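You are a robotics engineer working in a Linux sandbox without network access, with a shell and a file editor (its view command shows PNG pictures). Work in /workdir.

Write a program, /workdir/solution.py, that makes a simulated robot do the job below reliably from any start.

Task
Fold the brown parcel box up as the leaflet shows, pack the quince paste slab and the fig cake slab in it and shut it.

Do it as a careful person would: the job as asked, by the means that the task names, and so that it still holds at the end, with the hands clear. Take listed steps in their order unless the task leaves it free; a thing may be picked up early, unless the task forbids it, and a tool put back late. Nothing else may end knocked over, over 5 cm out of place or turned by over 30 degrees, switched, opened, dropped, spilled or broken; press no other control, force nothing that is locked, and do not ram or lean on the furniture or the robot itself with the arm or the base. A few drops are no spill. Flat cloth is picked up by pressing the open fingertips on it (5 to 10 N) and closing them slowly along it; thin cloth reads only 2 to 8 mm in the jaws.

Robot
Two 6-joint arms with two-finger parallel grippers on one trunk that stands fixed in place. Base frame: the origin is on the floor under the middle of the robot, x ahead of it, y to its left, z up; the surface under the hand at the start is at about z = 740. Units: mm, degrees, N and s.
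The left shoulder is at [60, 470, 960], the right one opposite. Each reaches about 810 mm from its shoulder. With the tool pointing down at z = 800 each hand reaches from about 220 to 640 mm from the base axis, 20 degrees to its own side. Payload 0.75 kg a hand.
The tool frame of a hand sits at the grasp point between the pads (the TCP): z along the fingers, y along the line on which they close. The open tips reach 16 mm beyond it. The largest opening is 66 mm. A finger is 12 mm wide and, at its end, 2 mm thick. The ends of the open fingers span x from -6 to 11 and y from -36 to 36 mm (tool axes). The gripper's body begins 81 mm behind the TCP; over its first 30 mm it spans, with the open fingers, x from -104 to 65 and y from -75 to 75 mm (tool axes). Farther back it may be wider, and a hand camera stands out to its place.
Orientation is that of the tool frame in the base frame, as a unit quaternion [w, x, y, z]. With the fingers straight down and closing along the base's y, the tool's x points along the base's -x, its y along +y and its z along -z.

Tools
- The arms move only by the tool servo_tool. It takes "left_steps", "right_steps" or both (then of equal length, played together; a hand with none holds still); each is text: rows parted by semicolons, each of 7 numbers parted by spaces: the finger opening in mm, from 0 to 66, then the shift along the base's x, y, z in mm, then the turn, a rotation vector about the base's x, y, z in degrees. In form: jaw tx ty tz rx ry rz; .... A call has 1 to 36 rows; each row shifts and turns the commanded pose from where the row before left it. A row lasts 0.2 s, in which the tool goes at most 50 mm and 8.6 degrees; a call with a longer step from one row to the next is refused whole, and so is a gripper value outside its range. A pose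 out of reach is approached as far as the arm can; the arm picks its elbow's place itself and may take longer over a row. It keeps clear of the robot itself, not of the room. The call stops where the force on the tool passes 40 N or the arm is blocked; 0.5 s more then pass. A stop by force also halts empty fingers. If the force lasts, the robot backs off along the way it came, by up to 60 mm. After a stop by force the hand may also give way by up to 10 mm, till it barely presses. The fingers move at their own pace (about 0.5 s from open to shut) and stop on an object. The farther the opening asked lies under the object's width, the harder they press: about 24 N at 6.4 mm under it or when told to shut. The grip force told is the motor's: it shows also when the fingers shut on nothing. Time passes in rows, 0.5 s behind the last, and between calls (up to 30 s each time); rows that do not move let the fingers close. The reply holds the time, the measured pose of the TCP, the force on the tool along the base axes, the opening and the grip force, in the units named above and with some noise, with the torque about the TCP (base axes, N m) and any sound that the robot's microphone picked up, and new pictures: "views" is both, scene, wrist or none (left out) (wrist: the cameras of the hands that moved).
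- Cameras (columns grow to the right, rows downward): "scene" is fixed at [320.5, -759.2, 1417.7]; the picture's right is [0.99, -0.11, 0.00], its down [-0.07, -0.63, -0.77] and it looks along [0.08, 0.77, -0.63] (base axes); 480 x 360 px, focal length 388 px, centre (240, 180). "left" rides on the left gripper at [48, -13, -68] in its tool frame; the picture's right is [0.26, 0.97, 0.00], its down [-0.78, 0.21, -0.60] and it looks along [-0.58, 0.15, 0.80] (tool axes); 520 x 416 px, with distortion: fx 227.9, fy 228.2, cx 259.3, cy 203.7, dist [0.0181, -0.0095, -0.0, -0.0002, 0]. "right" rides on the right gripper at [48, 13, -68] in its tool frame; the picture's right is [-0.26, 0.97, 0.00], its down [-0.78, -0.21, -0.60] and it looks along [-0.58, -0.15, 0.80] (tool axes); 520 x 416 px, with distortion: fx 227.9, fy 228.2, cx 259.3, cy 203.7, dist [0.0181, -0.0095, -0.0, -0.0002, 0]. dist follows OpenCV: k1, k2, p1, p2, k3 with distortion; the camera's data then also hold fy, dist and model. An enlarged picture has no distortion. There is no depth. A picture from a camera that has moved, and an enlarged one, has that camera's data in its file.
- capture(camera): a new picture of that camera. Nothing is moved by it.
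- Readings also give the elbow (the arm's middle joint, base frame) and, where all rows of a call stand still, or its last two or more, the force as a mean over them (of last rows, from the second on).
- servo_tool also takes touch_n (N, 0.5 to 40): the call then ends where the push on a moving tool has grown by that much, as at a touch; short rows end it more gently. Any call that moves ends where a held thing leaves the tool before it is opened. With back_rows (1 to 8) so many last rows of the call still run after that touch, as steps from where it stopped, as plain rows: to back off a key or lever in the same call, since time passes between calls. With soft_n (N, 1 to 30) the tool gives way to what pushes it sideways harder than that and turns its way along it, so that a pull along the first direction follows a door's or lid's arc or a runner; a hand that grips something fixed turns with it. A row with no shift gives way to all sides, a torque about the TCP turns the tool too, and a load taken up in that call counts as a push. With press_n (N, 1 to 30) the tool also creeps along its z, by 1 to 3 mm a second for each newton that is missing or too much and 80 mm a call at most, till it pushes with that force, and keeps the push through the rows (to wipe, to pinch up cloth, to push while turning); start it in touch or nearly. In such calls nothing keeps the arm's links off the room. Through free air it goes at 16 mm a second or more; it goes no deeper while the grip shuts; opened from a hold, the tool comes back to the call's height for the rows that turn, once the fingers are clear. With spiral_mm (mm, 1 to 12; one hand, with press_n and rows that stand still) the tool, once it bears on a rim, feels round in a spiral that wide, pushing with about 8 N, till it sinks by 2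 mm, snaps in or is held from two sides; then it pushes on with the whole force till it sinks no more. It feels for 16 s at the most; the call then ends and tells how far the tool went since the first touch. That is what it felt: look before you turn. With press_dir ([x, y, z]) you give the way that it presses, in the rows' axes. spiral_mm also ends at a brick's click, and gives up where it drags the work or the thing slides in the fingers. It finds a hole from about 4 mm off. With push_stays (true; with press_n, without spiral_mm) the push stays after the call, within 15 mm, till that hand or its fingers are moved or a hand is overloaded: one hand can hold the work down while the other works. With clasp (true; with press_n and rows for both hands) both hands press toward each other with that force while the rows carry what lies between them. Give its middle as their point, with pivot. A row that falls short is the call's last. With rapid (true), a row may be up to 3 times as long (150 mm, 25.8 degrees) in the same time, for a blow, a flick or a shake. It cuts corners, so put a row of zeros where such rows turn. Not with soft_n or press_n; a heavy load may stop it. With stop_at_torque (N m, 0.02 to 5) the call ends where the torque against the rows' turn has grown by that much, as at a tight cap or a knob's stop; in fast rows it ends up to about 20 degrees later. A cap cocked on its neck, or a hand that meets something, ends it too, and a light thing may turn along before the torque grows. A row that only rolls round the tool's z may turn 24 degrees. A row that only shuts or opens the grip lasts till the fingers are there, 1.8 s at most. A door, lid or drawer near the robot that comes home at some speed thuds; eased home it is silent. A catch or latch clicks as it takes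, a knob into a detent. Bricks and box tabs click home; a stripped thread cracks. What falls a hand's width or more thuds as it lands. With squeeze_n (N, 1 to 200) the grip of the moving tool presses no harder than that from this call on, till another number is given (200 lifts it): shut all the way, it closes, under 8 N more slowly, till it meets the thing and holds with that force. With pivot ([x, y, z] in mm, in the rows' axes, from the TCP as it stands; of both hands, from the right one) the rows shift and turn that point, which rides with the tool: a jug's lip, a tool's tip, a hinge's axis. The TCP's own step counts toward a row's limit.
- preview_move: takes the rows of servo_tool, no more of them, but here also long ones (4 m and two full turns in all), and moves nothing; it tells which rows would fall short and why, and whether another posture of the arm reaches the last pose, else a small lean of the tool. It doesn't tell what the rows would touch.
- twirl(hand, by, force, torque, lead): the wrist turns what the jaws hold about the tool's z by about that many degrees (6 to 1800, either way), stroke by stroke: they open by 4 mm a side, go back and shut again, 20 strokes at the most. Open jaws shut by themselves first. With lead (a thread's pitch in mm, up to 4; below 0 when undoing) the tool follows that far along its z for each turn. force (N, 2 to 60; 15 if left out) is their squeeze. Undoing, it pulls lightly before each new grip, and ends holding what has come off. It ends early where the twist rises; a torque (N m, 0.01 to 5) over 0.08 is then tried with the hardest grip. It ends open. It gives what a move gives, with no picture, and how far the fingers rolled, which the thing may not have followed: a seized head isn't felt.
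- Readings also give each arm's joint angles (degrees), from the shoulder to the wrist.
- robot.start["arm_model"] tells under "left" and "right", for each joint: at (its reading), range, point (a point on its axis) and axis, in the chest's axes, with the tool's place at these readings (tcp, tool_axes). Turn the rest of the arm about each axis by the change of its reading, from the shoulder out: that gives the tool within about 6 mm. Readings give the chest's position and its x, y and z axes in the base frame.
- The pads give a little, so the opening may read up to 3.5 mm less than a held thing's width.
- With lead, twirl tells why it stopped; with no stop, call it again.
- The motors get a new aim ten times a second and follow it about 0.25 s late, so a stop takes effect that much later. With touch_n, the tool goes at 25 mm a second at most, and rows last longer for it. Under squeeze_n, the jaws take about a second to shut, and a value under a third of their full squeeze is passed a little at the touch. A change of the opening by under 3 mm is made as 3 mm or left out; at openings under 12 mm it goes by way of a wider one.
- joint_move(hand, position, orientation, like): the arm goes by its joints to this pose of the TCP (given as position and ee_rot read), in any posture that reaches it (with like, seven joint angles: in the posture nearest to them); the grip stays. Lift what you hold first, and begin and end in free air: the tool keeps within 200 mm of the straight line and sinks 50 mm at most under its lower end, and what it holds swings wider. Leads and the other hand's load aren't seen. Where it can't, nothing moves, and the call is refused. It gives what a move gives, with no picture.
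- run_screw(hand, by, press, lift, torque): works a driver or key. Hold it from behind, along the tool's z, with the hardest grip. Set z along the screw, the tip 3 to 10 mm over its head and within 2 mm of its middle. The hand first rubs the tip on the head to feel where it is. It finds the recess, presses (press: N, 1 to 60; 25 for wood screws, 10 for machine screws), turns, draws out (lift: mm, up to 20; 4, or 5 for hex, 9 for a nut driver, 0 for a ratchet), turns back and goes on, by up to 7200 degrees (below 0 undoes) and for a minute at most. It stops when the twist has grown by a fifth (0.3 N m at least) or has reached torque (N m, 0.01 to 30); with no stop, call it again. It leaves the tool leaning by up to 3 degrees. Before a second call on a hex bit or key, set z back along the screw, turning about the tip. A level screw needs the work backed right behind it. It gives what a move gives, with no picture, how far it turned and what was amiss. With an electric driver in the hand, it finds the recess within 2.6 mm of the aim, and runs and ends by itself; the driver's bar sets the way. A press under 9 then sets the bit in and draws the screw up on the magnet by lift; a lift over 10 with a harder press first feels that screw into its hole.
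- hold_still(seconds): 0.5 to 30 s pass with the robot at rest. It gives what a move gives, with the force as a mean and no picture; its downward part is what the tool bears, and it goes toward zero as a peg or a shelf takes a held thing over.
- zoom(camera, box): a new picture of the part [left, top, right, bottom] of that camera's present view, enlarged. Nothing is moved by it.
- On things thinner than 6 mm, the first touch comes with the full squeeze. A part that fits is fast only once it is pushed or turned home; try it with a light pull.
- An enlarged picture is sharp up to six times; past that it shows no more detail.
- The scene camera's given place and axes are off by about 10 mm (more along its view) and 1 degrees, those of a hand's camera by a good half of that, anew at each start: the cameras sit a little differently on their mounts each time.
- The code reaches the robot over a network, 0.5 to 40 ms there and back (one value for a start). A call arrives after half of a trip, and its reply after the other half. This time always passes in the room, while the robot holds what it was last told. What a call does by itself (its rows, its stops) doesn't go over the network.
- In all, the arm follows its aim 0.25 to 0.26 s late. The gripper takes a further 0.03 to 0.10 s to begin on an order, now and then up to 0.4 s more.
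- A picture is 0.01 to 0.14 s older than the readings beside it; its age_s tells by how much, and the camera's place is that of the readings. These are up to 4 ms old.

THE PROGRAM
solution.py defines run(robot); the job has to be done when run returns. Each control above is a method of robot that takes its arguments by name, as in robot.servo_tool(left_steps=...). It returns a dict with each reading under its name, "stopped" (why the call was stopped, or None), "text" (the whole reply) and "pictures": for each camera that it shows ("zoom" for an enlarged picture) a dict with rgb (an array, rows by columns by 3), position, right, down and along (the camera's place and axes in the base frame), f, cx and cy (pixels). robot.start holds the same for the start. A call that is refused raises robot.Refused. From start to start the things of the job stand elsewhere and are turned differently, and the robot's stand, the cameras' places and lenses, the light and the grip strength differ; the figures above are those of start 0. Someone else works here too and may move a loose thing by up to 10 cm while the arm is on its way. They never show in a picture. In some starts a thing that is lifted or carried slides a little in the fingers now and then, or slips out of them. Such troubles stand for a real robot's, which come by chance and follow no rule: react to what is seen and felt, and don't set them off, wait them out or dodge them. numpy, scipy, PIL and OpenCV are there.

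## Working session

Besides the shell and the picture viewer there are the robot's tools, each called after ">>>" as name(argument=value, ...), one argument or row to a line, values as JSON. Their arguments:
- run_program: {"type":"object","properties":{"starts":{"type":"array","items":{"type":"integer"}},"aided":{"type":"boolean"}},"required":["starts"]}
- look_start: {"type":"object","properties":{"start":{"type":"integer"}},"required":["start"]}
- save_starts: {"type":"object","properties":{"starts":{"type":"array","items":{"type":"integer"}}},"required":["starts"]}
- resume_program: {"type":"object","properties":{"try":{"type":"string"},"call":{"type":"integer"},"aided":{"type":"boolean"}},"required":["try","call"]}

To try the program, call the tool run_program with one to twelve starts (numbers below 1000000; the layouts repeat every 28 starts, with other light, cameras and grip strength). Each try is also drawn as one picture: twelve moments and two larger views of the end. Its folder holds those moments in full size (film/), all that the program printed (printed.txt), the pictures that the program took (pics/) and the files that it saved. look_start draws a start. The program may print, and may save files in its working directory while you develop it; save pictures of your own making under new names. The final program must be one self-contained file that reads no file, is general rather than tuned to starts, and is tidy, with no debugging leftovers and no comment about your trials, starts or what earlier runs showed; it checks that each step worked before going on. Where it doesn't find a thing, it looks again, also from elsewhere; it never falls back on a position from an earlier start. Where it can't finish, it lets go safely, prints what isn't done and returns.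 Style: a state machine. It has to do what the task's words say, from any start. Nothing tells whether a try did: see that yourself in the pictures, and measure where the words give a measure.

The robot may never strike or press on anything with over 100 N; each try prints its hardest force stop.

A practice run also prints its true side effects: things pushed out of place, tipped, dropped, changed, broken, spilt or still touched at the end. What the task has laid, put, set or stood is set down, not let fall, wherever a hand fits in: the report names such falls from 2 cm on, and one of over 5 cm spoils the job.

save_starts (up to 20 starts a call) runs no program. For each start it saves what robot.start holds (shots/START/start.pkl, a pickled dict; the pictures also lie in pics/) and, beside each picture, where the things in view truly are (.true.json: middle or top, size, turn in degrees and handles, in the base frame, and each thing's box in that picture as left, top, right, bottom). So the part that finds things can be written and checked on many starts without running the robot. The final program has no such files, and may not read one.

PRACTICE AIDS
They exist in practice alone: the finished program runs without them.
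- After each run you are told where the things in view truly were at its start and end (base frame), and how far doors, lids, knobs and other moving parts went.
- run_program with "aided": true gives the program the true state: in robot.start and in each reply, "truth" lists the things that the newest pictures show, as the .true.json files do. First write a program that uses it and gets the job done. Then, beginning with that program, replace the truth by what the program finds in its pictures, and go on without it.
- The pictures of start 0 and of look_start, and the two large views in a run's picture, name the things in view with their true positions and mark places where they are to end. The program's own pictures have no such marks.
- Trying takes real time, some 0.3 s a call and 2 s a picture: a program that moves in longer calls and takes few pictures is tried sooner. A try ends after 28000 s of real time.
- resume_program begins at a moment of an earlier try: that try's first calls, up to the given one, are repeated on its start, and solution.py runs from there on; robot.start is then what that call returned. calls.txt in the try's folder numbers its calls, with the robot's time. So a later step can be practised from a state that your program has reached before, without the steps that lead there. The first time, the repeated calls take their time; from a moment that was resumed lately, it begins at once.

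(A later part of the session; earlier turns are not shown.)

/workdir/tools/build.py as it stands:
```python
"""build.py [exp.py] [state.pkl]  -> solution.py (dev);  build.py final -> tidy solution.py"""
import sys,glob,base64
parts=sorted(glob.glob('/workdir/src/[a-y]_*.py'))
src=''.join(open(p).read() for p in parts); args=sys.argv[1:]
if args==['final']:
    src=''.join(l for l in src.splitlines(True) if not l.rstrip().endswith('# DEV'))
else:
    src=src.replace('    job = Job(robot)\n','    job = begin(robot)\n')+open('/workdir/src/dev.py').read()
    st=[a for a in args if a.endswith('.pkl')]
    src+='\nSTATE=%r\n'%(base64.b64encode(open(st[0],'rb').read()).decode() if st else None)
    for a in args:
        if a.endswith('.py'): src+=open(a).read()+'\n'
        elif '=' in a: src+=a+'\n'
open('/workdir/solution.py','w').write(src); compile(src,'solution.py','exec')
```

>>> resume_program(
  try="105_start29",
  call=327,
  aided=true,
)

```text
start 29: the program ran to its end; ended at 681 s after 66 calls; force stops 0; side effects: none; picture: runs/106_start29/film.png
truly, at the start (base frame, mm): brown parcel box middle [334.0, -54.0, 741.0], turned -87.0 degrees; quince paste slab middle [351.0, 340.0, 750.0], turned 29.0 degrees; brown parcel box inside top [338.0, -53.0, 743.0], turned -87.0 degrees; fig cake slab middle [490.0, -339.0, 750.0], turned -94.0 degrees; brown parcel box right outer wall middle [341.0, -185.0, 741.0], turned to -0.0 degrees (shut 90.0, open 0.0); brown parcel box right wall top middle [343.0, -220.0, 741.0], turned to 0.0 degrees (shut 90.0, open 0.0); brown parcel box right back ear middle [428.0, -169.0, 741.0], turned to 0.0 degrees (shut 90.0, open 0.0); brown parcel box right inner wall middle [345.0,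 -256.0, 741.0], turned to 0.0 degrees (shut 90.0, open 0.0); brown parcel box right front ear middle [253.0, -178.0, 741.0], turned to -0.0 degrees (shut 90.0, open 0.0); brown parcel box back wall middle [423.0, -49.0, 741.0], turned to -0.0 degrees (shut 90.0, open 0.0); brown parcel box right lid wing middle [516.0, -155.0, 741.0], turned to 0.0 degrees (shut 90.0, open 0.0); brown parcel box left inner wall middle [323.0, 148.0, 741.0], turned to 0.0 degrees (shut 90.0, open 0.0); brown parcel box left wall top middle [325.0, 113.0, 741.0], turned to 0.0 degrees (shut 90.0, open 0.0); brown parcel box left outer wall middle [327.0, 77.0, 741.0], turned to -0.0 degrees (shut 90.0, open 0.0); brown parcel box front wall middle [245.0, -58.0, 741.0], turned to 0.0 degrees (shut 90.0, open 0.0); brown parcel box left back ear middle [415.0, 71.0, 741.0], turned to 0.0 degrees (shut 90.0, open 0.0)
truly, at the end (base frame, mm): brown parcel box right wall top middle [341.0, -221.0, 807.0], turned to 86.2 degrees (shut 90.0, open 0.0); brown parcel box left wall top middle [340.0, -31.0, 806.0], turned to 93.9 degrees (shut 90.0, open 0.0); brown parcel box right outer wall middle [341.0, -224.0, 774.0], turned to 89.6 degrees (shut 90.0, open 0.0); brown parcel box right lid wing middle [342.0, -212.0, 780.0], turned to 92.9 degrees (shut 90.0, open 0.0); brown parcel box right inner wall middle [341.0, -217.0, 775.0], turned to 93.1 degrees (shut 90.0, open 0.0); brown parcel box left outer wall middle [340.0, -27.0, 774.0], turned to 89.6 degrees (shut 90.0, open 0.0); brown parcel box left inner wall middle [340.0, -34.0, 774.0], turned to 85.4 degrees (shut 90.0, open 0.0); brown parcel box left lid wing middle [341.0, -43.0, 781.0], turned to 99.8 degrees (shut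 90.0, open 0.0); brown parcel box lid middle [341.0, -126.0, 804.0], turned to 91.5 degrees (shut 90.0, open 0.0); brown parcel box front wall middle [284.0, -126.0, 774.0], turned to 89.3 degrees (shut 90.0, open 0.0); brown parcel box tuck flap middle [287.0, -126.0, 773.0], turned to 88.1 degrees (shut 90.0, open 0.0); brown parcel box back wall middle [397.0, -126.0, 774.0], turned to 90.9 degrees (shut 90.0, open 0.0)
truly, parts that move: brown parcel box right outer wall turns from 90 (shut) to 0 (open) degrees: -0 at the start, -4.3 to 90.4 on the way, 89.6 at the end; brown parcel box right wall top turns from 90 (shut) to 0 (open) degrees: 0 at the start, -0.7 to 98.8 on the way, 86.2 at the end; brown parcel box right back ear turns from 90 (shut) to 0 (open) degrees: 0 at the start, 0 to 172 on the way, 89.5 at the end; brown parcel box right inner wall turns from 90 (shut) to 0 (open) degrees: 0 at the start, -0.2 to 109.7 on the way, 93.1 at the end; brown parcel box right front ear turns from 90 (shut) to 0 (open) degrees: -0 at the start, -18.9 to 172 on the way, 89.5 at the end; brown parcel box back wall turns from 90 (shut) to 0 (open) degrees: -0 at the start, -0 to 92.4 on the way, 90.9 at the end; brown parcel box right lid wing turns from 90 (shut) to 0 (open) degrees: 0 at the start, -0.9 to 172 on the way, 92.9 at the end; brown parcel box left inner wall turns from 90 (shut) to 0 (open) degrees: 0 at the start, -0.1 to 110.8 on the way, 85.4 at the end
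The box is folded, packed and shut.
```

```bash
cd /workdir && cut -c1-230 runs/106_start29/log.txt
```

```text
== #327 t=557 wings in 1
#332 pinched [ 2.3 -1.3  1.6] [-4.  5.  2.] [-4. -6.  3.] 2.0 T[348,0,741 y1 t0] lbe=90 li=99 lo=90 lt=81 rbe=90 ri=98 ro=90 rt=81 q(10.6,33,0) f(4.4,-37,-2)
#333 pinched [0.5 2.3 0.6] [-4. -6.  3.] [-4.  5.  2.] 2.0 T[348,0,741 y1 t0]  q(10.6,33,0) f(4.4,-37,-2)
#335 twisted [2.7 1.2 1.9] [-4. 11.  1.] [-4. -5.  3.] 2.4 T[349,1,742 y0 t0] lw=126 q(10.0,33,1) f(4.0,-36,-1)
#338 twisted [1.4 1.7 2.1] [ -6. -10.   3.] [ 3. -4. -5.] 2.4 T[349,3,742 y0 t0] lfe=90 lw=60 rw=124 q(10.0,33,0) f(4.0,-36,-2)
#343 pushed [ 0.1  1.4 -3.5] [-6.  7.  0.] [ 4.  4. -1.] 12.0 T[350,-2,741 y0 t0] back=90 front=90 lw=162 rfe=90 rw=58 q(10.0,34,0) f(4.0,-35,-1)
#347 pushed [ 1.7 -1.7 -1.4] [-6. -7.  0.] [-4.  5.  1.] 12.4 T[350,0,741 y1 t0] rw=162 q(9.6,34,0) f(3.4,-36,-2)
#349 crimped [-0.4  1.8 -3.4] [-5.  6.  1.] [-7. -7.  0.] 6.0 T[349,0,741 y1 t0] lw=172 rw=172 q(9.6,34,0) f(3.4,-36,-2)
#350 crimped [ 0.9 -2.2 -1.5] [-7. -7.  0.] [-5.  6.  1.] 6.0 T[349,0,741 y1 t0]  q(9.6,34,0) f(3.4,-36,-2)
  look#355 621 x=350.7/350.0 y=0.4/0.0 yaw=1.4/1.0 lfe=92.4/89.7~2 lbe=85.2/89.5 lw=92.0/100.1~2 rfe=92.4/89.5~2 rw=91.9/93.1~2   q(9.6,34,0) f(3.4,-36,-2)
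== #355 t=608 flap bent 1
   MOVED box [350   0 741] [ 338 -122  741] -91.0 0
   MOVED qui [359  34 753] [348 -89 753] 0.0 0
   MOVED fig [354 -36 753] [ 340 -158  753] -3.0 0
  look#362 597 x=338.1/338.0 y=-121.4/-122.0 yaw=-0.4/0.0 lt=81.0/93.0~2 li=98.0/86.4~2 lw=92.0/100.0~2   q(10.0,34,0) f(2.0,-36,-3)
#369 pinched [0.6 0.2 1.3] [ 8. 10.  2.] [-1. -2. 20.] 2.0 T[338,-121,741 y-1 t0] lbe=90 lfe=90 li=85 lt=95 lw=100 rt=86 q(8.4,33,1) f(2.6,-36,-2)
#372 level T[338,-121,741 y-1 t0] flap=76 ri=93 q(8.4,33,1) f(2.6,-36,-2) l:e[-0.1 -0.2 -0.8]F[-2. -3. 19.] r:e[-0.6  2.4  9.2]F[-1.  3.  5.]
#374 round T[338,-121,741 y-1 t0] flap=115 q(8.4,33,1) f(2.6,-36,-2) l:e[-0.  -0.1 -1. ]F[ 0. -3. 20.] r:e[ 3.2  1.1 19.7]F[-5. -5.  6.]
  look#380 574 x=337.4/337.0 y=-120.4/-120.0 yaw=-0.3/0.0 flap=62.0/50.4~2 lt=81.0/94.8~2 li=98.0/85.3~2 lfe=92.6~2 lbe=84.8/89.5 lw=92.1/100.1~2 rt=81.1/86.2~2 ri=98.0/93.1~2   q(10.0,33,0) f(3.0,-37,-2)
== #380 t=659 lid shut 1
#384 fork T[338,-120,745 y-1 t4] flap=115 lbe=90 li=85 lt=94 lw=100 lid=12 ri=93 rt=86 q(9.4,33,1) f(3.6,-37,-2) l:e[-0.3 -0.  -0. ]F[ 6. -9.  1.] r:e[-4.9  1.  -4.8]F[ 3.  6. 11.]
#386 60 T[342,-127,741 y0 t0] back=91 flap=107 lid=70 rfe=90 q(7.0,34,0) f(0.0,-37,-3) l:e[-0.3 -0.1  0. ]F[ 7. -9.  1.] r:e[ -3.4  -5.5 -11.5]F[-0.  3.  4.]
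#388 pressed T[341,-126,741 y0 t0] flap=88 lid=92 q(8.0,33,0) f(1.0,-38,-2) l:e[-0.3  0.  -0. ]F[ 5. -9.  0.] r:e[ 0.9 -5.2 -2.1]F[-1. -1. 25.]
  look#393 676 x=340.8/341.0 y=-125.3/-126.0 yaw=0.5/0.0 lt=81.0/93.9~2 li=98.0/85.4~2 lbe=84.2/89.5 lw=92.1/99.8~2 rt=80.5/86.2~2 ri=98.0/93.1~2 rfe=92.4/89.5~2   q(8.0,33,0) f(1.0,-38,-2)
```

```bash
cd /workdir && python3 tools/build.py MAXTRY=3
```

```text
(no output)
```

>>> run_program(
  starts=[39,40,41,42,43,44,45,46,47,48,49,50],
  aided=true,
)

```text
start 39: the program ran to its end; ended at 691 s after 387 calls; force stops 0; side effects: none; picture: runs/107_start39/film.png
truly, at the start (base frame, mm): brown parcel box middle [333.0, -14.0, 741.0], turned -62.0 degrees; quince paste slab middle [578.0, 254.0, 750.0], turned 175.0 degrees; brown parcel box inside top [337.0, -12.0, 743.0], turned -62.0 degrees; fig cake slab middle [482.0, -346.0, 750.0], turned -5.0 degrees; brown parcel box right wall top middle [411.0, -162.0, 741.0], turned to 0.0 degrees (shut 90.0, open 0.0); brown parcel box right inner wall middle [427.0, -193.0, 741.0], turned to 0.0 degrees (shut 90.0, open 0.0); brown parcel box right outer wall middle [394.0, -130.0, 741.0], turned to -0.0 degrees (shut 90.0, open 0.0); brown parcel box right front ear middle [311.0, -161.0, 741.0], turned to -0.0 degrees (shut 90.0, open 0.0); brown parcel box right back ear middle [466.0, -80.0, 741.0], turned to 0.0 degrees (shut 90.0, open 0.0); brown parcel box front wall middle [254.0, -56.0, 741.0], turned to 0.0 degrees (shut 90.0, open 0.0); brown parcel box back wall middle [412.0, 27.0, 741.0], turned to -0.0 degrees (shut 90.0, open 0.0); brown parcel box right lid wing middle [541.0, -30.0, 741.0], turned to 0.0 degrees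 (shut 90.0, open 0.0); worm cooler middle [332.0, 1045.0, 788.0], turned -90.0 degrees; brown parcel box lid middle [489.0, 68.0, 741.0], turned to -0.0 degrees (shut 90.0, open 0.0); swan neck pipe middle [530.0, 1099.0, 820.0], turned -90.0 degrees; brown parcel box left front ear middle [200.0, 51.0, 741.0], turned to -0.0 degrees (shut 90.0, open 0.0)
truly, at the end (base frame, mm): brown parcel box right wall top middle [343.0, -209.0, 807.0], turned to 87.1 degrees (shut 90.0, open 0.0); brown parcel box left wall top middle [338.0, -18.0, 806.0], turned to 93.9 degrees (shut 90.0, open 0.0); brown parcel box right outer wall middle [343.0, -212.0, 774.0], turned to 89.6 degrees (shut 90.0, open 0.0); brown parcel box left outer wall middle [337.0, -15.0, 774.0], turned to 89.6 degrees (shut 90.0, open 0.0); brown parcel box right lid wing middle [344.0, -198.0, 780.0], turned to 95.3 degrees (shut 90.0, open 0.0); brown parcel box right inner wall middle [343.0, -205.0, 775.0], turned to 92.3 degrees (shut 90.0, open 0.0); brown parcel box left inner wall middle [338.0, -22.0, 774.0], turned to 85.4 degrees (shut 90.0, open 0.0); brown parcel box left lid wing middle [339.0, -31.0, 781.0], turned to 100.6 degrees (shut 90.0, open 0.0); brown parcel box lid middle [340.0, -113.0, 804.0], turned to 91.4 degrees (shut 90.0, open 0.0); brown parcel box front wall middle [283.0, -115.0, 774.0], turned to 89.3 degrees (shut 90.0, open 0.0); brown parcel box tuck flap middle [286.0, -115.0, 773.0], turned to 88.2 degrees (shut 90.0, open 0.0); brown parcel box back wall middle [396.0, -112.0, 774.0], turned to 91.0 degrees (shut 90.0, open 0.0)
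truly, parts that move: brown parcel box right wall top turns from 90 (shut) to 0 (open) degrees: 0 at the start, -0.2 to 98.9 on the way, 87.1 at the end; brown parcel box right inner wall turns from 90 (shut) to 0 (open) degrees: 0 at the start, 0 to 109.8 on the way, 92.3 at the end; brown parcel box right outer wall turns from 90 (shut) to 0 (open) degrees: -0 at the start, -3.2 to 90.5 on the way, 89.6 at the end; brown parcel box right front ear turns from 90 (shut) to 0 (open) degrees: -0 at the start, -20.6 to 172 on the way, 89.5 at the end; brown parcel box right back ear turns from 90 (shut) to 0 (open) degrees: 0 at the start, 0 to 172 on the way, 89.5 at the end; brown parcel box front wall turns from 90 (shut) to 0 (open) degrees: 0 at the start, 0 to 144.8 on the way, 89.3 at the end; brown parcel box back wall turns from 90 (shut) to 0 (open) degrees: -0 at the start, -0 to 92.4 on the way, 91 at the end; brown parcel box right lid wing turns from 90 (shut) to 0 (open) degrees: 0 at the start, -0.4 to 172 on the way, 95.3 at the end
The box is folded, packed and shut.

start 40: the program ran to its end; ended at 692 s after 405 calls; force stops 0; side effects: none; picture: runs/107_start40/film.png
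truly, at the start (base frame, mm): brown parcel box middle [345.0, -56.0, 741.0], turned -87.0 degrees; quince paste slab middle [302.0, 257.0, 750.0], turned -84.0 degrees; brown parcel box inside top [349.0, -56.0, 743.0], turned -87.0 degrees; fig cake slab middle [535.0, -302.0, 750.0], turned -32.0 degrees; brown parcel box left outer wall middle [339.0, 75.0, 741.0], turned to -0.0 degrees (shut 90.0, open 0.0); brown parcel box left wall top middle [337.0, 110.0, 741.0], turned to 0.0 degrees (shut 90.0, open 0.0); brown parcel box left inner wall middle [335.0, 146.0, 741.0], turned to 0.0 degrees (shut 90.0, open 0.0); brown parcel box left back ear middle [427.0, 68.0, 741.0], turned to 0.0 degrees (shut 90.0, open 0.0); brown parcel box left front ear middle [252.0, 59.0, 741.0], turned to -0.0 degrees (shut 90.0, open 0.0); brown parcel box back wall middle [434.0, -52.0, 741.0], turned to -0.0 degrees (shut 90.0, open 0.0); brown parcel box right wall top middle [354.0, -223.0, 741.0], turned to 0.0 degrees (shut 90.0, open 0.0); brown parcel box right inner wall middle [356.0, -258.0, 741.0], turned to 0.0 degrees (shut 90.0, open 0.0); brown parcel box front wall middle [257.0, -61.0, 741.0], turned to 0.0 degrees (shut 90.0, open 0.0); brown parcel box right outer wall middle [352.0, -187.0, 741.0], turned to -0.0 degrees (shut 90.0, open 0.0); brown parcel box left lid wing middle [516.0, 64.0, 741.0], turned to 0.0 degrees (shut 90.0, open 0.0); brown parcel box right front ear middle [264.0, -181.0, 741.0], turned to -0.0 degrees (shut 90.0, open 0.0)
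truly, at the end (base frame, mm): brown parcel box right wall top middle [350.0, -217.0, 807.0], turned to 87.5 degrees (shut 90.0, open 0.0); brown parcel box left wall top middle [339.0, -27.0, 806.0], turned to 93.8 degrees (shut 90.0, open 0.0); brown parcel box right outer wall middle [350.0, -221.0, 774.0], turned to 89.6 degrees (shut 90.0, open 0.0); brown parcel box left outer wall middle [339.0, -24.0, 774.0], turned to 89.6 degrees (shut 90.0, open 0.0); brown parcel box right lid wing middle [350.0, -208.0, 780.0], turned to 93.0 degrees (shut 90.0, open 0.0); brown parcel box right inner wall middle [349.0, -214.0, 775.0], turned to 91.9 degrees (shut 90.0, open 0.0); brown parcel box left inner wall middle [339.0, -31.0, 774.0], turned to 85.5 degrees (shut 90.0, open 0.0); brown parcel box left lid wing middle [341.0, -39.0, 780.0], turned to 98.2 degrees (shut 90.0, open 0.0); brown parcel box lid middle [345.0, -122.0, 804.0], turned to 91.2 degrees (shut 90.0, open 0.0); brown parcel box front wall middle [287.0, -126.0, 774.0], turned to 89.2 degrees (shut 90.0, open 0.0); brown parcel box tuck flap middle [290.0, -125.0, 773.0], turned to 88.4 degrees (shut 90.0, open 0.0); brown parcel box back wall middle [400.0, -119.0, 774.0], turned to 91.2 degrees (shut 90.0, open 0.0)
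truly, parts that move: brown parcel box left outer wall turns from 90 (shut) to 0 (open) degrees: -0 at the start, -0 to 90.4 on the way, 89.6 at the end; brown parcel box left wall top turns from 90 (shut) to 0 (open) degrees: 0 at the start, 0 to 97.6 on the way, 93.8 at the end; brown parcel box left inner wall turns from 90 (shut) to 0 (open) degrees: 0 at the start, 0 to 112.1 on the way, 85.5 at the end; brown parcel box left back ear turns from 90 (shut) to 0 (open) degrees: 0 at the start, 0 to 172 on the way, 89.5 at the end; brown parcel box left front ear turns from 90 (shut) to 0 (open) degrees: -0 at the start, -15.6 to 172 on the way, 89.5 at the end; brown parcel box back wall turns from 90 (shut) to 0 (open) degrees: -0 at the start, -0 to 92.4 on the way, 91.2 at the end; brown parcel box right wall top turns from 90 (shut) to 0 (open) degrees: 0 at the start, -0.3 to 99.1 on the way, 87.5 at the end; brown parcel box right inner wall turns from 90 (shut) to 0 (open) degrees: 0 at the start, 0 to 110 on the way, 91.9 at the end
The box is folded, packed and shut.

start 41: the program ran to its end; ended at 481 s after 282 calls; force stops 3, the hardest at 41 N; side effects: none; picture: runs/107_start41/film.png
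truly, at the start (base frame, mm): brown parcel box middle [275.0, -82.0, 741.0], turned -109.0 degrees; quince paste slab middle [425.0, 229.0, 750.0], turned 79.0 degrees; brown parcel box inside top [279.0, -84.0, 743.0], turned -109.0 degrees; fig cake slab middle [348.0, -394.0, 750.0], turned -91.0 degrees; brown parcel box right lid wing middle [406.0, -245.0, 741.0], turned to 0.0 degrees (shut 90.0, open 0.0); brown parcel box right back ear middle [319.0, -224.0, 741.0], turned to 0.0 degrees (shut 90.0, open 0.0); brown parcel box left outer wall middle [317.0, 41.0, 741.0], turned to -0.0 degrees (shut 90.0, open 0.0); brown parcel box left wall top middle [329.0, 75.0, 741.0], turned to 0.0 degrees (shut 90.0, open 0.0); brown parcel box left front ear middle [231.0, 59.0, 741.0], turned to -0.0 degrees (shut 90.0, open 0.0); brown parcel box left inner wall middle [340.0, 109.0, 741.0], turned to 0.0 degrees (shut 90.0, open 0.0); brown parcel box left back ear middle [397.0, 3.0, 741.0], turned to 0.0 degrees (shut 90.0, open 0.0); brown parcel box right inner wall middle [210.0, -274.0, 741.0], turned to 0.0 degrees (shut 90.0, open 0.0); brown parcel box right wall top middle [221.0, -240.0, 741.0], turned to 0.0 degrees (shut 90.0, open 0.0); brown parcel box front wall middle [191.0, -54.0, 741.0], turned to 0.0 degrees (shut 90.0, open 0.0); brown parcel box right outer wall middle [233.0, -206.0, 741.0], turned to -0.0 degrees (shut 90.0, open 0.0); brown parcel box back wall middle [359.0, -111.0, 741.0], turned to -0.0 degrees (shut 90.0, open 0.0)
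truly, at the end (base frame, mm): brown parcel box middle [341.0, -12.0, 741.0], turned -92.0 degrees; quince paste slab middle [417.0, 404.0, 750.0], turned 29.0 degrees; brown parcel box inside top [345.0, -12.0, 743.0], turned -92.0 degrees; fig cake slab middle [348.0, -394.0, 750.0], turned -91.0 degrees; brown parcel box right lid wing middle [395.0, -125.0, 862.0], turned to -0.0 degrees (shut 90.0, open 0.0); brown parcel box left lid wing middle [404.0, 97.0, 862.0], turned to 0.0 degrees (shut 90.0, open 0.0); brown parcel box tuck flap middle [401.0, -14.0, 945.0], turned to 0.2 degrees (shut 90.0, open 0.0); brown parcel box left wall top middle [345.0, 84.0, 807.0], turned to 80.1 degrees (shut 90.0, open 0.0); brown parcel box lid middle [399.0, -14.0, 861.0], turned to -0.1 degrees (shut 90.0, open 0.0); brown parcel box right front ear middle [306.0, -104.0, 772.0], turned to 91.8 degrees (shut 90.0, open 0.0); brown parcel box left outer wall middle [345.0, 87.0, 774.0], turned to 89.7 degrees (shut 90.0, open 0.0); brown parcel box left inner wall middle [345.0, 80.0, 776.0], turned to 99.1 degrees (shut 90.0, open 0.0); brown parcel box right back ear middle [369.0, -108.0, 773.0], turned to 90.3 degrees (shut 90.0, open 0.0); brown parcel box left back ear middle [377.0, 82.0, 773.0], turned to 89.5 degrees (shut 90.0, open 0.0); brown parcel box right wall top middle [334.0, -178.0, 742.0], turned to 0.1 degrees (shut 90.0, open 0.0); brown parcel box right inner wall middle [332.0, -213.0, 742.0], turned to -0.0 degrees (shut 90.0, open 0.0)
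truly, parts that move: brown parcel box right lid wing turns from 90 (shut) to 0 (open) degrees: 0 at the start, 0 to 0.1 on the way, -0 at the end; brown parcel box right back ear turns from 90 (shut) to 0 (open) degrees: 0 at the start, 0 to 172 on the way, 90.3 at the end; brown parcel box left outer wall turns from 90 (shut) to 0 (open) degrees: -0 at the start, -0 to 90.4 on the way, 89.7 at the end; brown parcel box left wall top turns from 90 (shut) to 0 (open) degrees: 0 at the start, 0 to 98.3 on the way, 80.1 at the end; brown parcel box left front ear turns from 90 (shut) to 0 (open) degrees: -0 at the start, -18.2 to 172 on the way, 90 at the end; brown parcel box left inner wall turns from 90 (shut) to 0 (open) degrees: 0 at the start, 0 to 111.5 on the way, 99.1 at the end; brown parcel box left back ear turns from 90 (shut) to 0 (open) degrees: 0 at the start, 0 to 172 on the way, 89.5 at the end; brown parcel box right inner wall turns from 90 (shut) to 0 (open) degrees: 0 at the start, 0 to 0 on the way, -0 at the end
left back ear in: stopped in row 29 (right hand): the force on the tool passed its limit at 41 N (the readings are from after the stop); the commanded pose is now the measured one
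left side locked: the left tabs have not clicked in
left side locked: stopped in row 4 (left hand): the force on the tool passed its limit at 40 N (the readings are from after the stop) (hand on the other arm); the commanded pose is now the measured one
left side locked: stopped in row 4 (left hand): the force on the tool passed its limit at 40 N (the readings are from after the stop) (hand on the other arm); the commanded pose is now the measured one
DEV STOP left side locked

start 42: the program ran to its end; ended at 718 s after 404 calls; force stops 0; side effects: none; picture: runs/107_start42/film.png
truly, at the start (base frame, mm): brown parcel box middle [333.0, 41.0, 741.0], turned -126.0 degrees; quince paste slab middle [299.0, 424.0, 750.0], turned 17.0 degrees; brown parcel box inside top [336.0, 39.0, 743.0], turned -126.0 degrees; fig cake slab middle [493.0, -353.0, 750.0], turned -94.0 degrees; brown parcel box left inner wall middle [453.0, 204.0, 741.0], turned to 0.0 degrees (shut 90.0, open 0.0); brown parcel box left wall top middle [432.0, 176.0, 741.0], turned to 0.0 degrees (shut 90.0, open 0.0); brown parcel box left outer wall middle [411.0, 147.0, 741.0], turned to -0.0 degrees (shut 90.0, open 0.0); brown parcel box left front ear middle [333.0, 190.0, 741.0], turned to -0.0 degrees (shut 90.0, open 0.0); brown parcel box right back ear middle [332.0, -107.0, 741.0], turned to 0.0 degrees (shut 90.0, open 0.0); brown parcel box right lid wing middle [410.0, -153.0, 741.0], turned to 0.0 degrees (shut 90.0, open 0.0); brown parcel box right outer wall middle [255.0, -64.0, 741.0], turned to -0.0 degrees (shut 90.0, open 0.0); brown parcel box right wall top middle [234.0, -93.0, 741.0], turned to 0.0 degrees (shut 90.0, open 0.0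); brown parcel box right inner wall middle [213.0, -122.0, 741.0], turned to 0.0 degrees (shut 90.0, open 0.0); brown parcel box left back ear middle [475.0, 86.0, 741.0], turned to 0.0 degrees (shut 90.0, open 0.0); brown parcel box back wall middle [405.0, -12.0, 741.0], turned to -0.0 degrees (shut 90.0, open 0.0); brown parcel box lid middle [475.0, -63.0, 741.0], turned to -0.0 degrees (shut 90.0, open 0.0)
truly, at the end (base frame, mm): brown parcel box right wall top middle [344.0, -221.0, 807.0], turned to 82.7 degrees (shut 90.0, open 0.0); brown parcel box left wall top middle [336.0, -31.0, 806.0], turned to 93.9 degrees (shut 90.0, open 0.0); brown parcel box right outer wall middle [344.0, -224.0, 774.0], turned to 89.6 degrees (shut 90.0, open 0.0); brown parcel box left outer wall middle [336.0, -27.0, 774.0], turned to 89.6 degrees (shut 90.0, open 0.0); brown parcel box right lid wing middle [345.0, -211.0, 780.0], turned to 93.8 degrees (shut 90.0, open 0.0); brown parcel box right inner wall middle [344.0, -217.0, 775.0], turned to 96.6 degrees (shut 90.0, open 0.0); brown parcel box left inner wall middle [337.0, -34.0, 774.0], turned to 85.5 degrees (shut 90.0, open 0.0); brown parcel box left lid wing middle [338.0, -43.0, 781.0], turned to 100.6 degrees (shut 90.0, open 0.0); brown parcel box lid middle [341.0, -126.0, 804.0], turned to 91.3 degrees (shut 90.0, open 0.0); brown parcel box front wall middle [283.0, -128.0, 774.0], turned to 89.3 degrees (shut 90.0, open 0.0); brown parcel box tuck flap middle [286.0, -128.0, 773.0], turned to 88.3 degrees (shut 90.0, open 0.0); brown parcel box back wall middle [396.0, -123.0, 774.0], turned to 91.1 degrees (shut 90.0, open 0.0)
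truly, parts that move: brown parcel box left inner wall turns from 90 (shut) to 0 (open) degrees: 0 at the start, 0 to 111.2 on the way, 85.5 at the end; brown parcel box left wall top turns from 90 (shut) to 0 (open) degrees: 0 at the start, 0 to 97.8 on the way, 93.9 at the end; brown parcel box left outer wall turns from 90 (shut) to 0 (open) degrees: -0 at the start, -0 to 90.6 on the way, 89.6 at the end; brown parcel box left front ear turns from 90 (shut) to 0 (open) degrees: -0 at the start, -21.7 to 172 on the way, 89.5 at the end; brown parcel box right back ear turns from 90 (shut) to 0 (open) degrees: 0 at the start, 0 to 172 on the way, 89.5 at the end; brown parcel box right lid wing turns from 90 (shut) to 0 (open) degrees: 0 at the start, -1.4 to 172 on the way, 93.8 at the end; brown parcel box right outer wall turns from 90 (shut) to 0 (open) degrees: -0 at the start, -2.5 to 90.4 on the way, 89.6 at the end; brown parcel box right wall top turns from 90 (shut) to 0 (open) degrees: 0 at the start, -0.1 to 99.3 on the way, 82.7 at the end
The box is folded, packed and shut.

start 43: the program ran to its end; ended at 712 s after 410 calls; force stops 0; side effects: none; picture: runs/107_start43/film.png
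truly, at the start (base frame, mm): brown parcel box middle [339.0, 7.0, 741.0], turned -101.0 degrees; quince paste slab middle [324.0, 304.0, 750.0], turned 50.0 degrees; brown parcel box inside top [343.0, 6.0, 743.0], turned -101.0 degrees; fig cake slab middle [468.0, -222.0, 750.0], turned 16.0 degrees; brown parcel box left inner wall middle [378.0, 205.0, 741.0], turned to 0.0 degrees (shut 90.0, open 0.0); brown parcel box left wall top middle [371.0, 171.0, 741.0], turned to 0.0 degrees (shut 90.0, open 0.0); brown parcel box left outer wall middle [364.0, 135.0, 741.0], turned to -0.0 degrees (shut 90.0, open 0.0); brown parcel box left back ear middle [448.0, 108.0, 741.0], turned to 0.0 degrees (shut 90.0, open 0.0); brown parcel box left front ear middle [276.0, 142.0, 741.0], turned to -0.0 degrees (shut 90.0, open 0.0); brown parcel box right outer wall middle [314.0, -122.0, 741.0], turned to -0.0 degrees (shut 90.0, open 0.0); brown parcel box right wall top middle [307.0, -157.0, 741.0], turned to 0.0 degrees (shut 90.0, open 0.0); brown parcel box right back ear middle [402.0, -128.0, 741.0], turned to 0.0 degrees (shut 90.0, open 0.0); brown parcel box right inner wall middle [300.0, -191.0, 741.0], turned to 0.0 degrees (shut 90.0, open 0.0); brown parcel box right front ear middle [230.0, -94.0, 741.0], turned to -0.0 degrees (shut 90.0, open 0.0); brown parcel box back wall middle [427.0, -10.0, 741.0], turned to -0.0 degrees (shut 90.0, open 0.0); brown parcel box left lid wing middle [534.0, 82.0, 741.0], turned to 0.0 degrees (shut 90.0, open 0.0)
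truly, at the end (base frame, mm): brown parcel box left wall top middle [354.0, -23.0, 806.0], turned to 94.0 degrees (shut 90.0, open 0.0); brown parcel box right wall top middle [355.0, -214.0, 807.0], turned to 83.4 degrees (shut 90.0, open 0.0); brown parcel box left outer wall middle [354.0, -20.0, 774.0], turned to 89.6 degrees (shut 90.0, open 0.0); brown parcel box right outer wall middle [355.0, -217.0, 774.0], turned to 89.6 degrees (shut 90.0, open 0.0); brown parcel box left lid wing middle [355.0, -34.0, 780.0], turned to 95.1 degrees (shut 90.0, open 0.0); brown parcel box left inner wall middle [354.0, -27.0, 774.0], turned to 85.4 degrees (shut 90.0, open 0.0); brown parcel box right lid wing middle [356.0, -204.0, 780.0], turned to 93.6 degrees (shut 90.0, open 0.0); brown parcel box right inner wall middle [355.0, -210.0, 775.0], turned to 95.9 degrees (shut 90.0, open 0.0); brown parcel box lid middle [355.0, -118.0, 804.0], turned to 91.2 degrees (shut 90.0, open 0.0); brown parcel box front wall middle [298.0, -119.0, 774.0], turned to 89.2 degrees (shut 90.0, open 0.0); brown parcel box tuck flap middle [301.0, -119.0, 773.0], turned to 88.4 degrees (shut 90.0, open 0.0); brown parcel box back wall middle [410.0, -118.0, 774.0], turned to 91.2 degrees (shut 90.0, open 0.0)
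truly, parts that move: brown parcel box left inner wall turns from 90 (shut) to 0 (open) degrees: 0 at the start, 0 to 106.7 on the way, 85.4 at the end; brown parcel box left wall top turns from 90 (shut) to 0 (open) degrees: 0 at the start, 0 to 98 on the way, 94 at the end; brown parcel box left outer wall turns from 90 (shut) to 0 (open) degrees: -0 at the start, -0 to 90.4 on the way, 89.6 at the end; brown parcel box left back ear turns from 90 (shut) to 0 (open) degrees: 0 at the start, 0 to 172 on the way, 89.5 at the end; brown parcel box left front ear turns from 90 (shut) to 0 (open) degrees: -0 at the start, -20.5 to 172 on the way, 89.5 at the end; brown parcel box right outer wall turns from 90 (shut) to 0 (open) degrees: -0 at the start, -2.7 to 90.4 on the way, 89.6 at the end; brown parcel box right wall top turns from 90 (shut) to 0 (open) degrees: 0 at the start, -0.3 to 98.4 on the way, 83.4 at the end; brown parcel box right back ear turns from 90 (shut) to 0 (open) degrees: 0 at the start, 0 to 172 on the way, 89.5 at the end
The box is folded, packed and shut.

start 44: the program ran to its end; ended at 662 s after 380 calls; force stops 0; side effects: none; picture: runs/107_start44/film.png
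truly, at the start (base frame, mm): brown parcel box middle [330.0, -39.0, 741.0], turned -84.0 degrees; quince paste slab middle [471.0, 234.0, 750.0], turned -178.0 degrees; brown parcel box inside top [334.0, -39.0, 743.0], turned -84.0 degrees; fig cake slab middle [477.0, -388.0, 750.0], turned 106.0 degrees; brown parcel box left outer wall middle [316.0, 91.0, 741.0], turned to -0.0 degrees (shut 90.0, open 0.0); brown parcel box left wall top middle [312.0, 127.0, 741.0], turned to 0.0 degrees (shut 90.0, open 0.0); brown parcel box left back ear middle [405.0, 89.0, 741.0], turned to 0.0 degrees (shut 90.0, open 0.0); brown parcel box left inner wall middle [309.0, 162.0, 741.0], turned to 0.0 degrees (shut 90.0, open 0.0); brown parcel box left front ear middle [230.0, 71.0, 741.0], turned to -0.0 degrees (shut 90.0, open 0.0); brown parcel box right wall top middle [348.0, -205.0, 741.0], turned to 0.0 degrees (shut 90.0, open 0.0); brown parcel box right outer wall middle [344.0, -169.0, 741.0], turned to -0.0 degrees (shut 90.0, open 0.0); brown parcel box right inner wall middle [351.0, -240.0, 741.0], turned to 0.0 degrees (shut 90.0, open 0.0); brown parcel box right back ear middle [430.0, -149.0, 741.0], turned to 0.0 degrees (shut 90.0, open 0.0); brown parcel box back wall middle [419.0, -30.0, 741.0], turned to -0.0 degrees (shut 90.0, open 0.0); brown parcel box left lid wing middle [494.0, 90.0, 741.0], turned to 0.0 degrees (shut 90.0, open 0.0); brown parcel box right front ear middle [256.0, -168.0, 741.0], turned to -0.0 degrees (shut 90.0, open 0.0)
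truly, at the end (base frame, mm): brown parcel box right wall top middle [344.0, -211.0, 807.0], turned to 81.8 degrees (shut 90.0, open 0.0); brown parcel box left wall top middle [344.0, -21.0, 806.0], turned to 93.9 degrees (shut 90.0, open 0.0); brown parcel box right outer wall middle [344.0, -214.0, 774.0], turned to 89.6 degrees (shut 90.0, open 0.0); brown parcel box left outer wall middle [344.0, -17.0, 774.0], turned to 89.6 degrees (shut 90.0, open 0.0); brown parcel box right lid wing middle [345.0, -201.0, 780.0], turned to 93.5 degrees (shut 90.0, open 0.0); brown parcel box right inner wall middle [344.0, -207.0, 775.0], turned to 97.5 degrees (shut 90.0, open 0.0); brown parcel box left inner wall middle [344.0, -25.0, 774.0], turned to 85.4 degrees (shut 90.0, open 0.0); brown parcel box left lid wing middle [345.0, -33.0, 780.0], turned to 99.1 degrees (shut 90.0, open 0.0); brown parcel box lid middle [345.0, -116.0, 804.0], turned to 91.3 degrees (shut 90.0, open 0.0); brown parcel box front wall middle [287.0, -116.0, 774.0], turned to 89.2 degrees (shut 90.0, open 0.0); brown parcel box tuck flap middle [290.0, -116.0, 773.0], turned to 88.3 degrees (shut 90.0, open 0.0); brown parcel box back wall middle [400.0, -116.0, 774.0], turned to 91.1 degrees (shut 90.0, open 0.0)
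truly, parts that move: brown parcel box left outer wall turns from 90 (shut) to 0 (open) degrees: -0 at the start, -0 to 90.4 on the way, 89.6 at the end; brown parcel box left wall top turns from 90 (shut) to 0 (open) degrees: 0 at the start, 0 to 98.4 on the way, 93.9 at the end; brown parcel box left back ear turns from 90 (shut) to 0 (open) degrees: 0 at the start, 0 to 172 on the way, 89.5 at the end; brown parcel box left inner wall turns from 90 (shut) to 0 (open) degrees: 0 at the start, 0 to 111.8 on the way, 85.4 at the end; brown parcel box left front ear turns from 90 (shut) to 0 (open) degrees: -0 at the start, -21 to 172 on the way, 89.5 at the end; brown parcel box right wall top turns from 90 (shut) to 0 (open) degrees: 0 at the start, -0.2 to 98.5 on the way, 81.8 at the end; brown parcel box right outer wall turns from 90 (shut) to 0 (open) degrees: -0 at the start, -2.9 to 90.4 on the way, 89.6 at the end; brown parcel box right inner wall turns from 90 (shut) to 0 (open) degrees: 0 at the start, 0 to 111.6 on the way, 97.5 at the end
The box is folded, packed and shut.

start 45: the program ran to its end; ended at 686 s after 393 calls; force stops 0; side effects: none; picture: runs/107_start45/film.png
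truly, at the start (base frame, mm): brown parcel box middle [328.0, -99.0, 741.0], turned -92.0 degrees; quince paste slab middle [508.0, 125.0, 750.0], turned 95.0 degrees; brown parcel box inside top [332.0, -99.0, 743.0], turned -92.0 degrees; fig cake slab middle [335.0, -465.0, 750.0], turned 47.0 degrees; brown parcel box left outer wall middle [332.0, 32.0, 741.0], turned to -0.0 degrees (shut 90.0, open 0.0); brown parcel box left back ear middle [419.0, 18.0, 741.0], turned to 0.0 degrees (shut 90.0, open 0.0); brown parcel box left wall top middle [333.0, 67.0, 741.0], turned to 0.0 degrees (shut 90.0, open 0.0); brown parcel box left inner wall middle [334.0, 103.0, 741.0], turned to 0.0 degrees (shut 90.0, open 0.0); brown parcel box left front ear middle [244.0, 23.0, 741.0], turned to -0.0 degrees (shut 90.0, open 0.0); brown parcel box back wall middle [418.0, -102.0, 741.0], turned to -0.0 degrees (shut 90.0, open 0.0); brown parcel box front wall middle [240.0, -97.0, 741.0], turned to 0.0 degrees (shut 90.0, open 0.0); brown parcel box left lid wing middle [508.0, 7.0, 741.0], turned to 0.0 degrees (shut 90.0, open 0.0); brown parcel box lid middle [505.0, -104.0, 741.0], turned to -0.0 degrees (shut 90.0, open 0.0); brown parcel box right wall top middle [324.0, -266.0, 741.0], turned to 0.0 degrees (shut 90.0, open 0.0); brown parcel box right inner wall middle [323.0, -301.0, 741.0], turned to 0.0 degrees (shut 90.0, open 0.0); brown parcel box right outer wall middle [325.0, -230.0, 741.0], turned to -0.0 degrees (shut 90.0, open 0.0)
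truly, at the end (base frame, mm): brown parcel box left wall top middle [336.0, -29.0, 806.0], turned to 94.0 degrees (shut 90.0, open 0.0); brown parcel box right wall top middle [344.0, -219.0, 807.0], turned to 82.9 degrees (shut 90.0, open 0.0); brown parcel box left outer wall middle [336.0, -26.0, 774.0], turned to 89.6 degrees (shut 90.0, open 0.0); brown parcel box right outer wall middle [344.0, -222.0, 774.0], turned to 89.6 degrees (shut 90.0, open 0.0); brown parcel box left lid wing middle [338.0, -40.0, 780.0], turned to 97.7 degrees (shut 90.0, open 0.0); brown parcel box left inner wall middle [336.0, -33.0, 774.0], turned to 85.4 degrees (shut 90.0, open 0.0); brown parcel box right lid wing middle [345.0, -209.0, 780.0], turned to 94.6 degrees (shut 90.0, open 0.0); brown parcel box right inner wall middle [344.0, -215.0, 775.0], turned to 96.4 degrees (shut 90.0, open 0.0); brown parcel box lid middle [341.0, -124.0, 804.0], turned to 91.5 degrees (shut 90.0, open 0.0); brown parcel box front wall middle [283.0, -127.0, 774.0], turned to 89.3 degrees (shut 90.0, open 0.0); brown parcel box tuck flap middle [286.0, -126.0, 773.0], turned to 88.1 degrees (shut 90.0, open 0.0); brown parcel box back wall middle [396.0, -122.0, 774.0], turned to 90.9 degrees (shut 90.0, open 0.0)
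truly, parts that move: brown parcel box left outer wall turns from 90 (shut) to 0 (open) degrees: -0 at the start, -0 to 90.4 on the way, 89.6 at the end; brown parcel box left back ear turns from 90 (shut) to 0 (open) degrees: 0 at the start, 0 to 172 on the way, 89.5 at the end; brown parcel box left wall top turns from 90 (shut) to 0 (open) degrees: 0 at the start, 0 to 97.9 on the way, 94 at the end; brown parcel box left inner wall turns from 90 (shut) to 0 (open) degrees: 0 at the start, 0 to 109.9 on the way, 85.4 at the end; brown parcel box left front ear turns from 90 (shut) to 0 (open) degrees: -0 at the start, -23.3 to 172 on the way, 89.5 at the end; brown parcel box back wall turns from 90 (shut) to 0 (open) degrees: -0 at the start, -0 to 92.4 on the way, 90.9 at the end; brown parcel box front wall turns from 90 (shut) to 0 (open) degrees: 0 at the start, 0 to 146 on the way, 89.3 at the end; brown parcel box left lid wing turns from 90 (shut) to 0 (open) degrees: 0 at the start, -0.1 to 172 on the way, 97.7 at the end
The box is folded, packed and shut.

start 46: the program ran to its end; ended at 677 s after 387 calls; force stops 0; side effects: none; picture: runs/107_start46/film.png
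truly, at the start (base frame, mm): brown parcel box middle [334.0, -70.0, 741.0], turned -63.0 degrees; quince paste slab middle [349.0, 229.0, 750.0], turned -75.0 degrees; brown parcel box inside top [338.0, -68.0, 743.0], turned -63.0 degrees; fig cake slab middle [430.0, -378.0, 750.0], turned -148.0 degrees; brown parcel box right front ear middle [310.0, -217.0, 741.0], turned to -0.0 degrees (shut 90.0, open 0.0); brown parcel box right wall top middle [409.0, -219.0, 741.0], turned to 0.0 degrees (shut 90.0, open 0.0); brown parcel box left outer wall middle [276.0, 47.0, 741.0], turned to -0.0 degrees (shut 90.0, open 0.0); brown parcel box right outer wall middle [393.0, -187.0, 741.0], turned to -0.0 degrees (shut 90.0, open 0.0); brown parcel box right inner wall middle [425.0, -251.0, 741.0], turned to 0.0 degrees (shut 90.0, open 0.0); brown parcel box left wall top middle [260.0, 79.0, 741.0], turned to 0.0 degrees (shut 90.0, open 0.0); brown parcel box left back ear middle [359.0, 76.0, 741.0], turned to 0.0 degrees (shut 90.0, open 0.0); brown parcel box left inner wall middle [244.0, 111.0, 741.0], turned to 0.0 degrees (shut 90.0, open 0.0); brown parcel box left front ear middle [202.0, -2.0, 741.0], turned to -0.0 degrees (shut 90.0, open 0.0); brown parcel box front wall middle [255.0, -110.0, 741.0], turned to 0.0 degrees (shut 90.0, open 0.0); brown parcel box back wall middle [414.0, -30.0, 741.0], turned to -0.0 degrees (shut 90.0, open 0.0); brown parcel box right back ear middle [467.0, -138.0, 741.0], turned to 0.0 degrees (shut 90.0, open 0.0)
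truly, at the end (base frame, mm): brown parcel box left wall top middle [323.0, -26.0, 806.0], turned to 94.8 degrees (shut 90.0, open 0.0); brown parcel box right wall top middle [331.0, -216.0, 807.0], turned to 88.3 degrees (shut 90.0, open 0.0); brown parcel box left outer wall middle [322.0, -23.0, 774.0], turned to 89.6 degrees (shut 90.0, open 0.0); brown parcel box right outer wall middle [331.0, -219.0, 774.0], turned to 89.6 degrees (shut 90.0, open 0.0); brown parcel box left lid wing middle [324.0, -38.0, 780.0], turned to 99.2 degrees (shut 90.0, open 0.0); brown parcel box left inner wall middle [323.0, -30.0, 774.0], turned to 84.5 degrees (shut 90.0, open 0.0); brown parcel box right lid wing middle [332.0, -205.0, 780.0], turned to 95.7 degrees (shut 90.0, open 0.0); brown parcel box right inner wall middle [331.0, -212.0, 775.0], turned to 91.1 degrees (shut 90.0, open 0.0); brown parcel box lid middle [327.0, -121.0, 804.0], turned to 91.2 degrees (shut 90.0, open 0.0); brown parcel box front wall middle [270.0, -124.0, 774.0], turned to 89.2 degrees (shut 90.0, open 0.0); brown parcel box tuck flap middle [273.0, -123.0, 773.0], turned to 88.4 degrees (shut 90.0, open 0.0); brown parcel box back wall middle [383.0, -118.0, 774.0], turned to 91.2 degrees (shut 90.0, open 0.0)
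truly, parts that move: brown parcel box right front ear turns from 90 (shut) to 0 (open) degrees: -0 at the start, -19.6 to 172 on the way, 89.5 at the end; brown parcel box right wall top turns from 90 (shut) to 0 (open) degrees: 0 at the start, -0.2 to 98.8 on the way, 88.3 at the end; brown parcel box left outer wall turns from 90 (shut) to 0 (open) degrees: -0 at the start, -0 to 90.4 on the way, 89.6 at the end; brown parcel box right outer wall turns from 90 (shut) to 0 (open) degrees: -0 at the start, -2.2 to 90.4 on the way, 89.6 at the end; brown parcel box right inner wall turns from 90 (shut) to 0 (open) degrees: 0 at the start, 0 to 109.9 on the way, 91.1 at the end; brown parcel box left wall top turns from 90 (shut) to 0 (open) degrees: 0 at the start, 0 to 98.2 on the way, 94.8 at the end; brown parcel box left back ear turns from 90 (shut) to 0 (open) degrees: 0 at the start, 0 to 172 on the way, 89.5 at the end; brown parcel box left inner wall turns from 90 (shut) to 0 (open) degrees: 0 at the start, 0 to 106.8 on the way, 84.5 at the end
The box is folded, packed and shut.

start 47: the program ran to its end; ended at 711 s after 404 calls; force stops 1, the hardest at 40 N; side effects: none; picture: runs/107_start47/film.png
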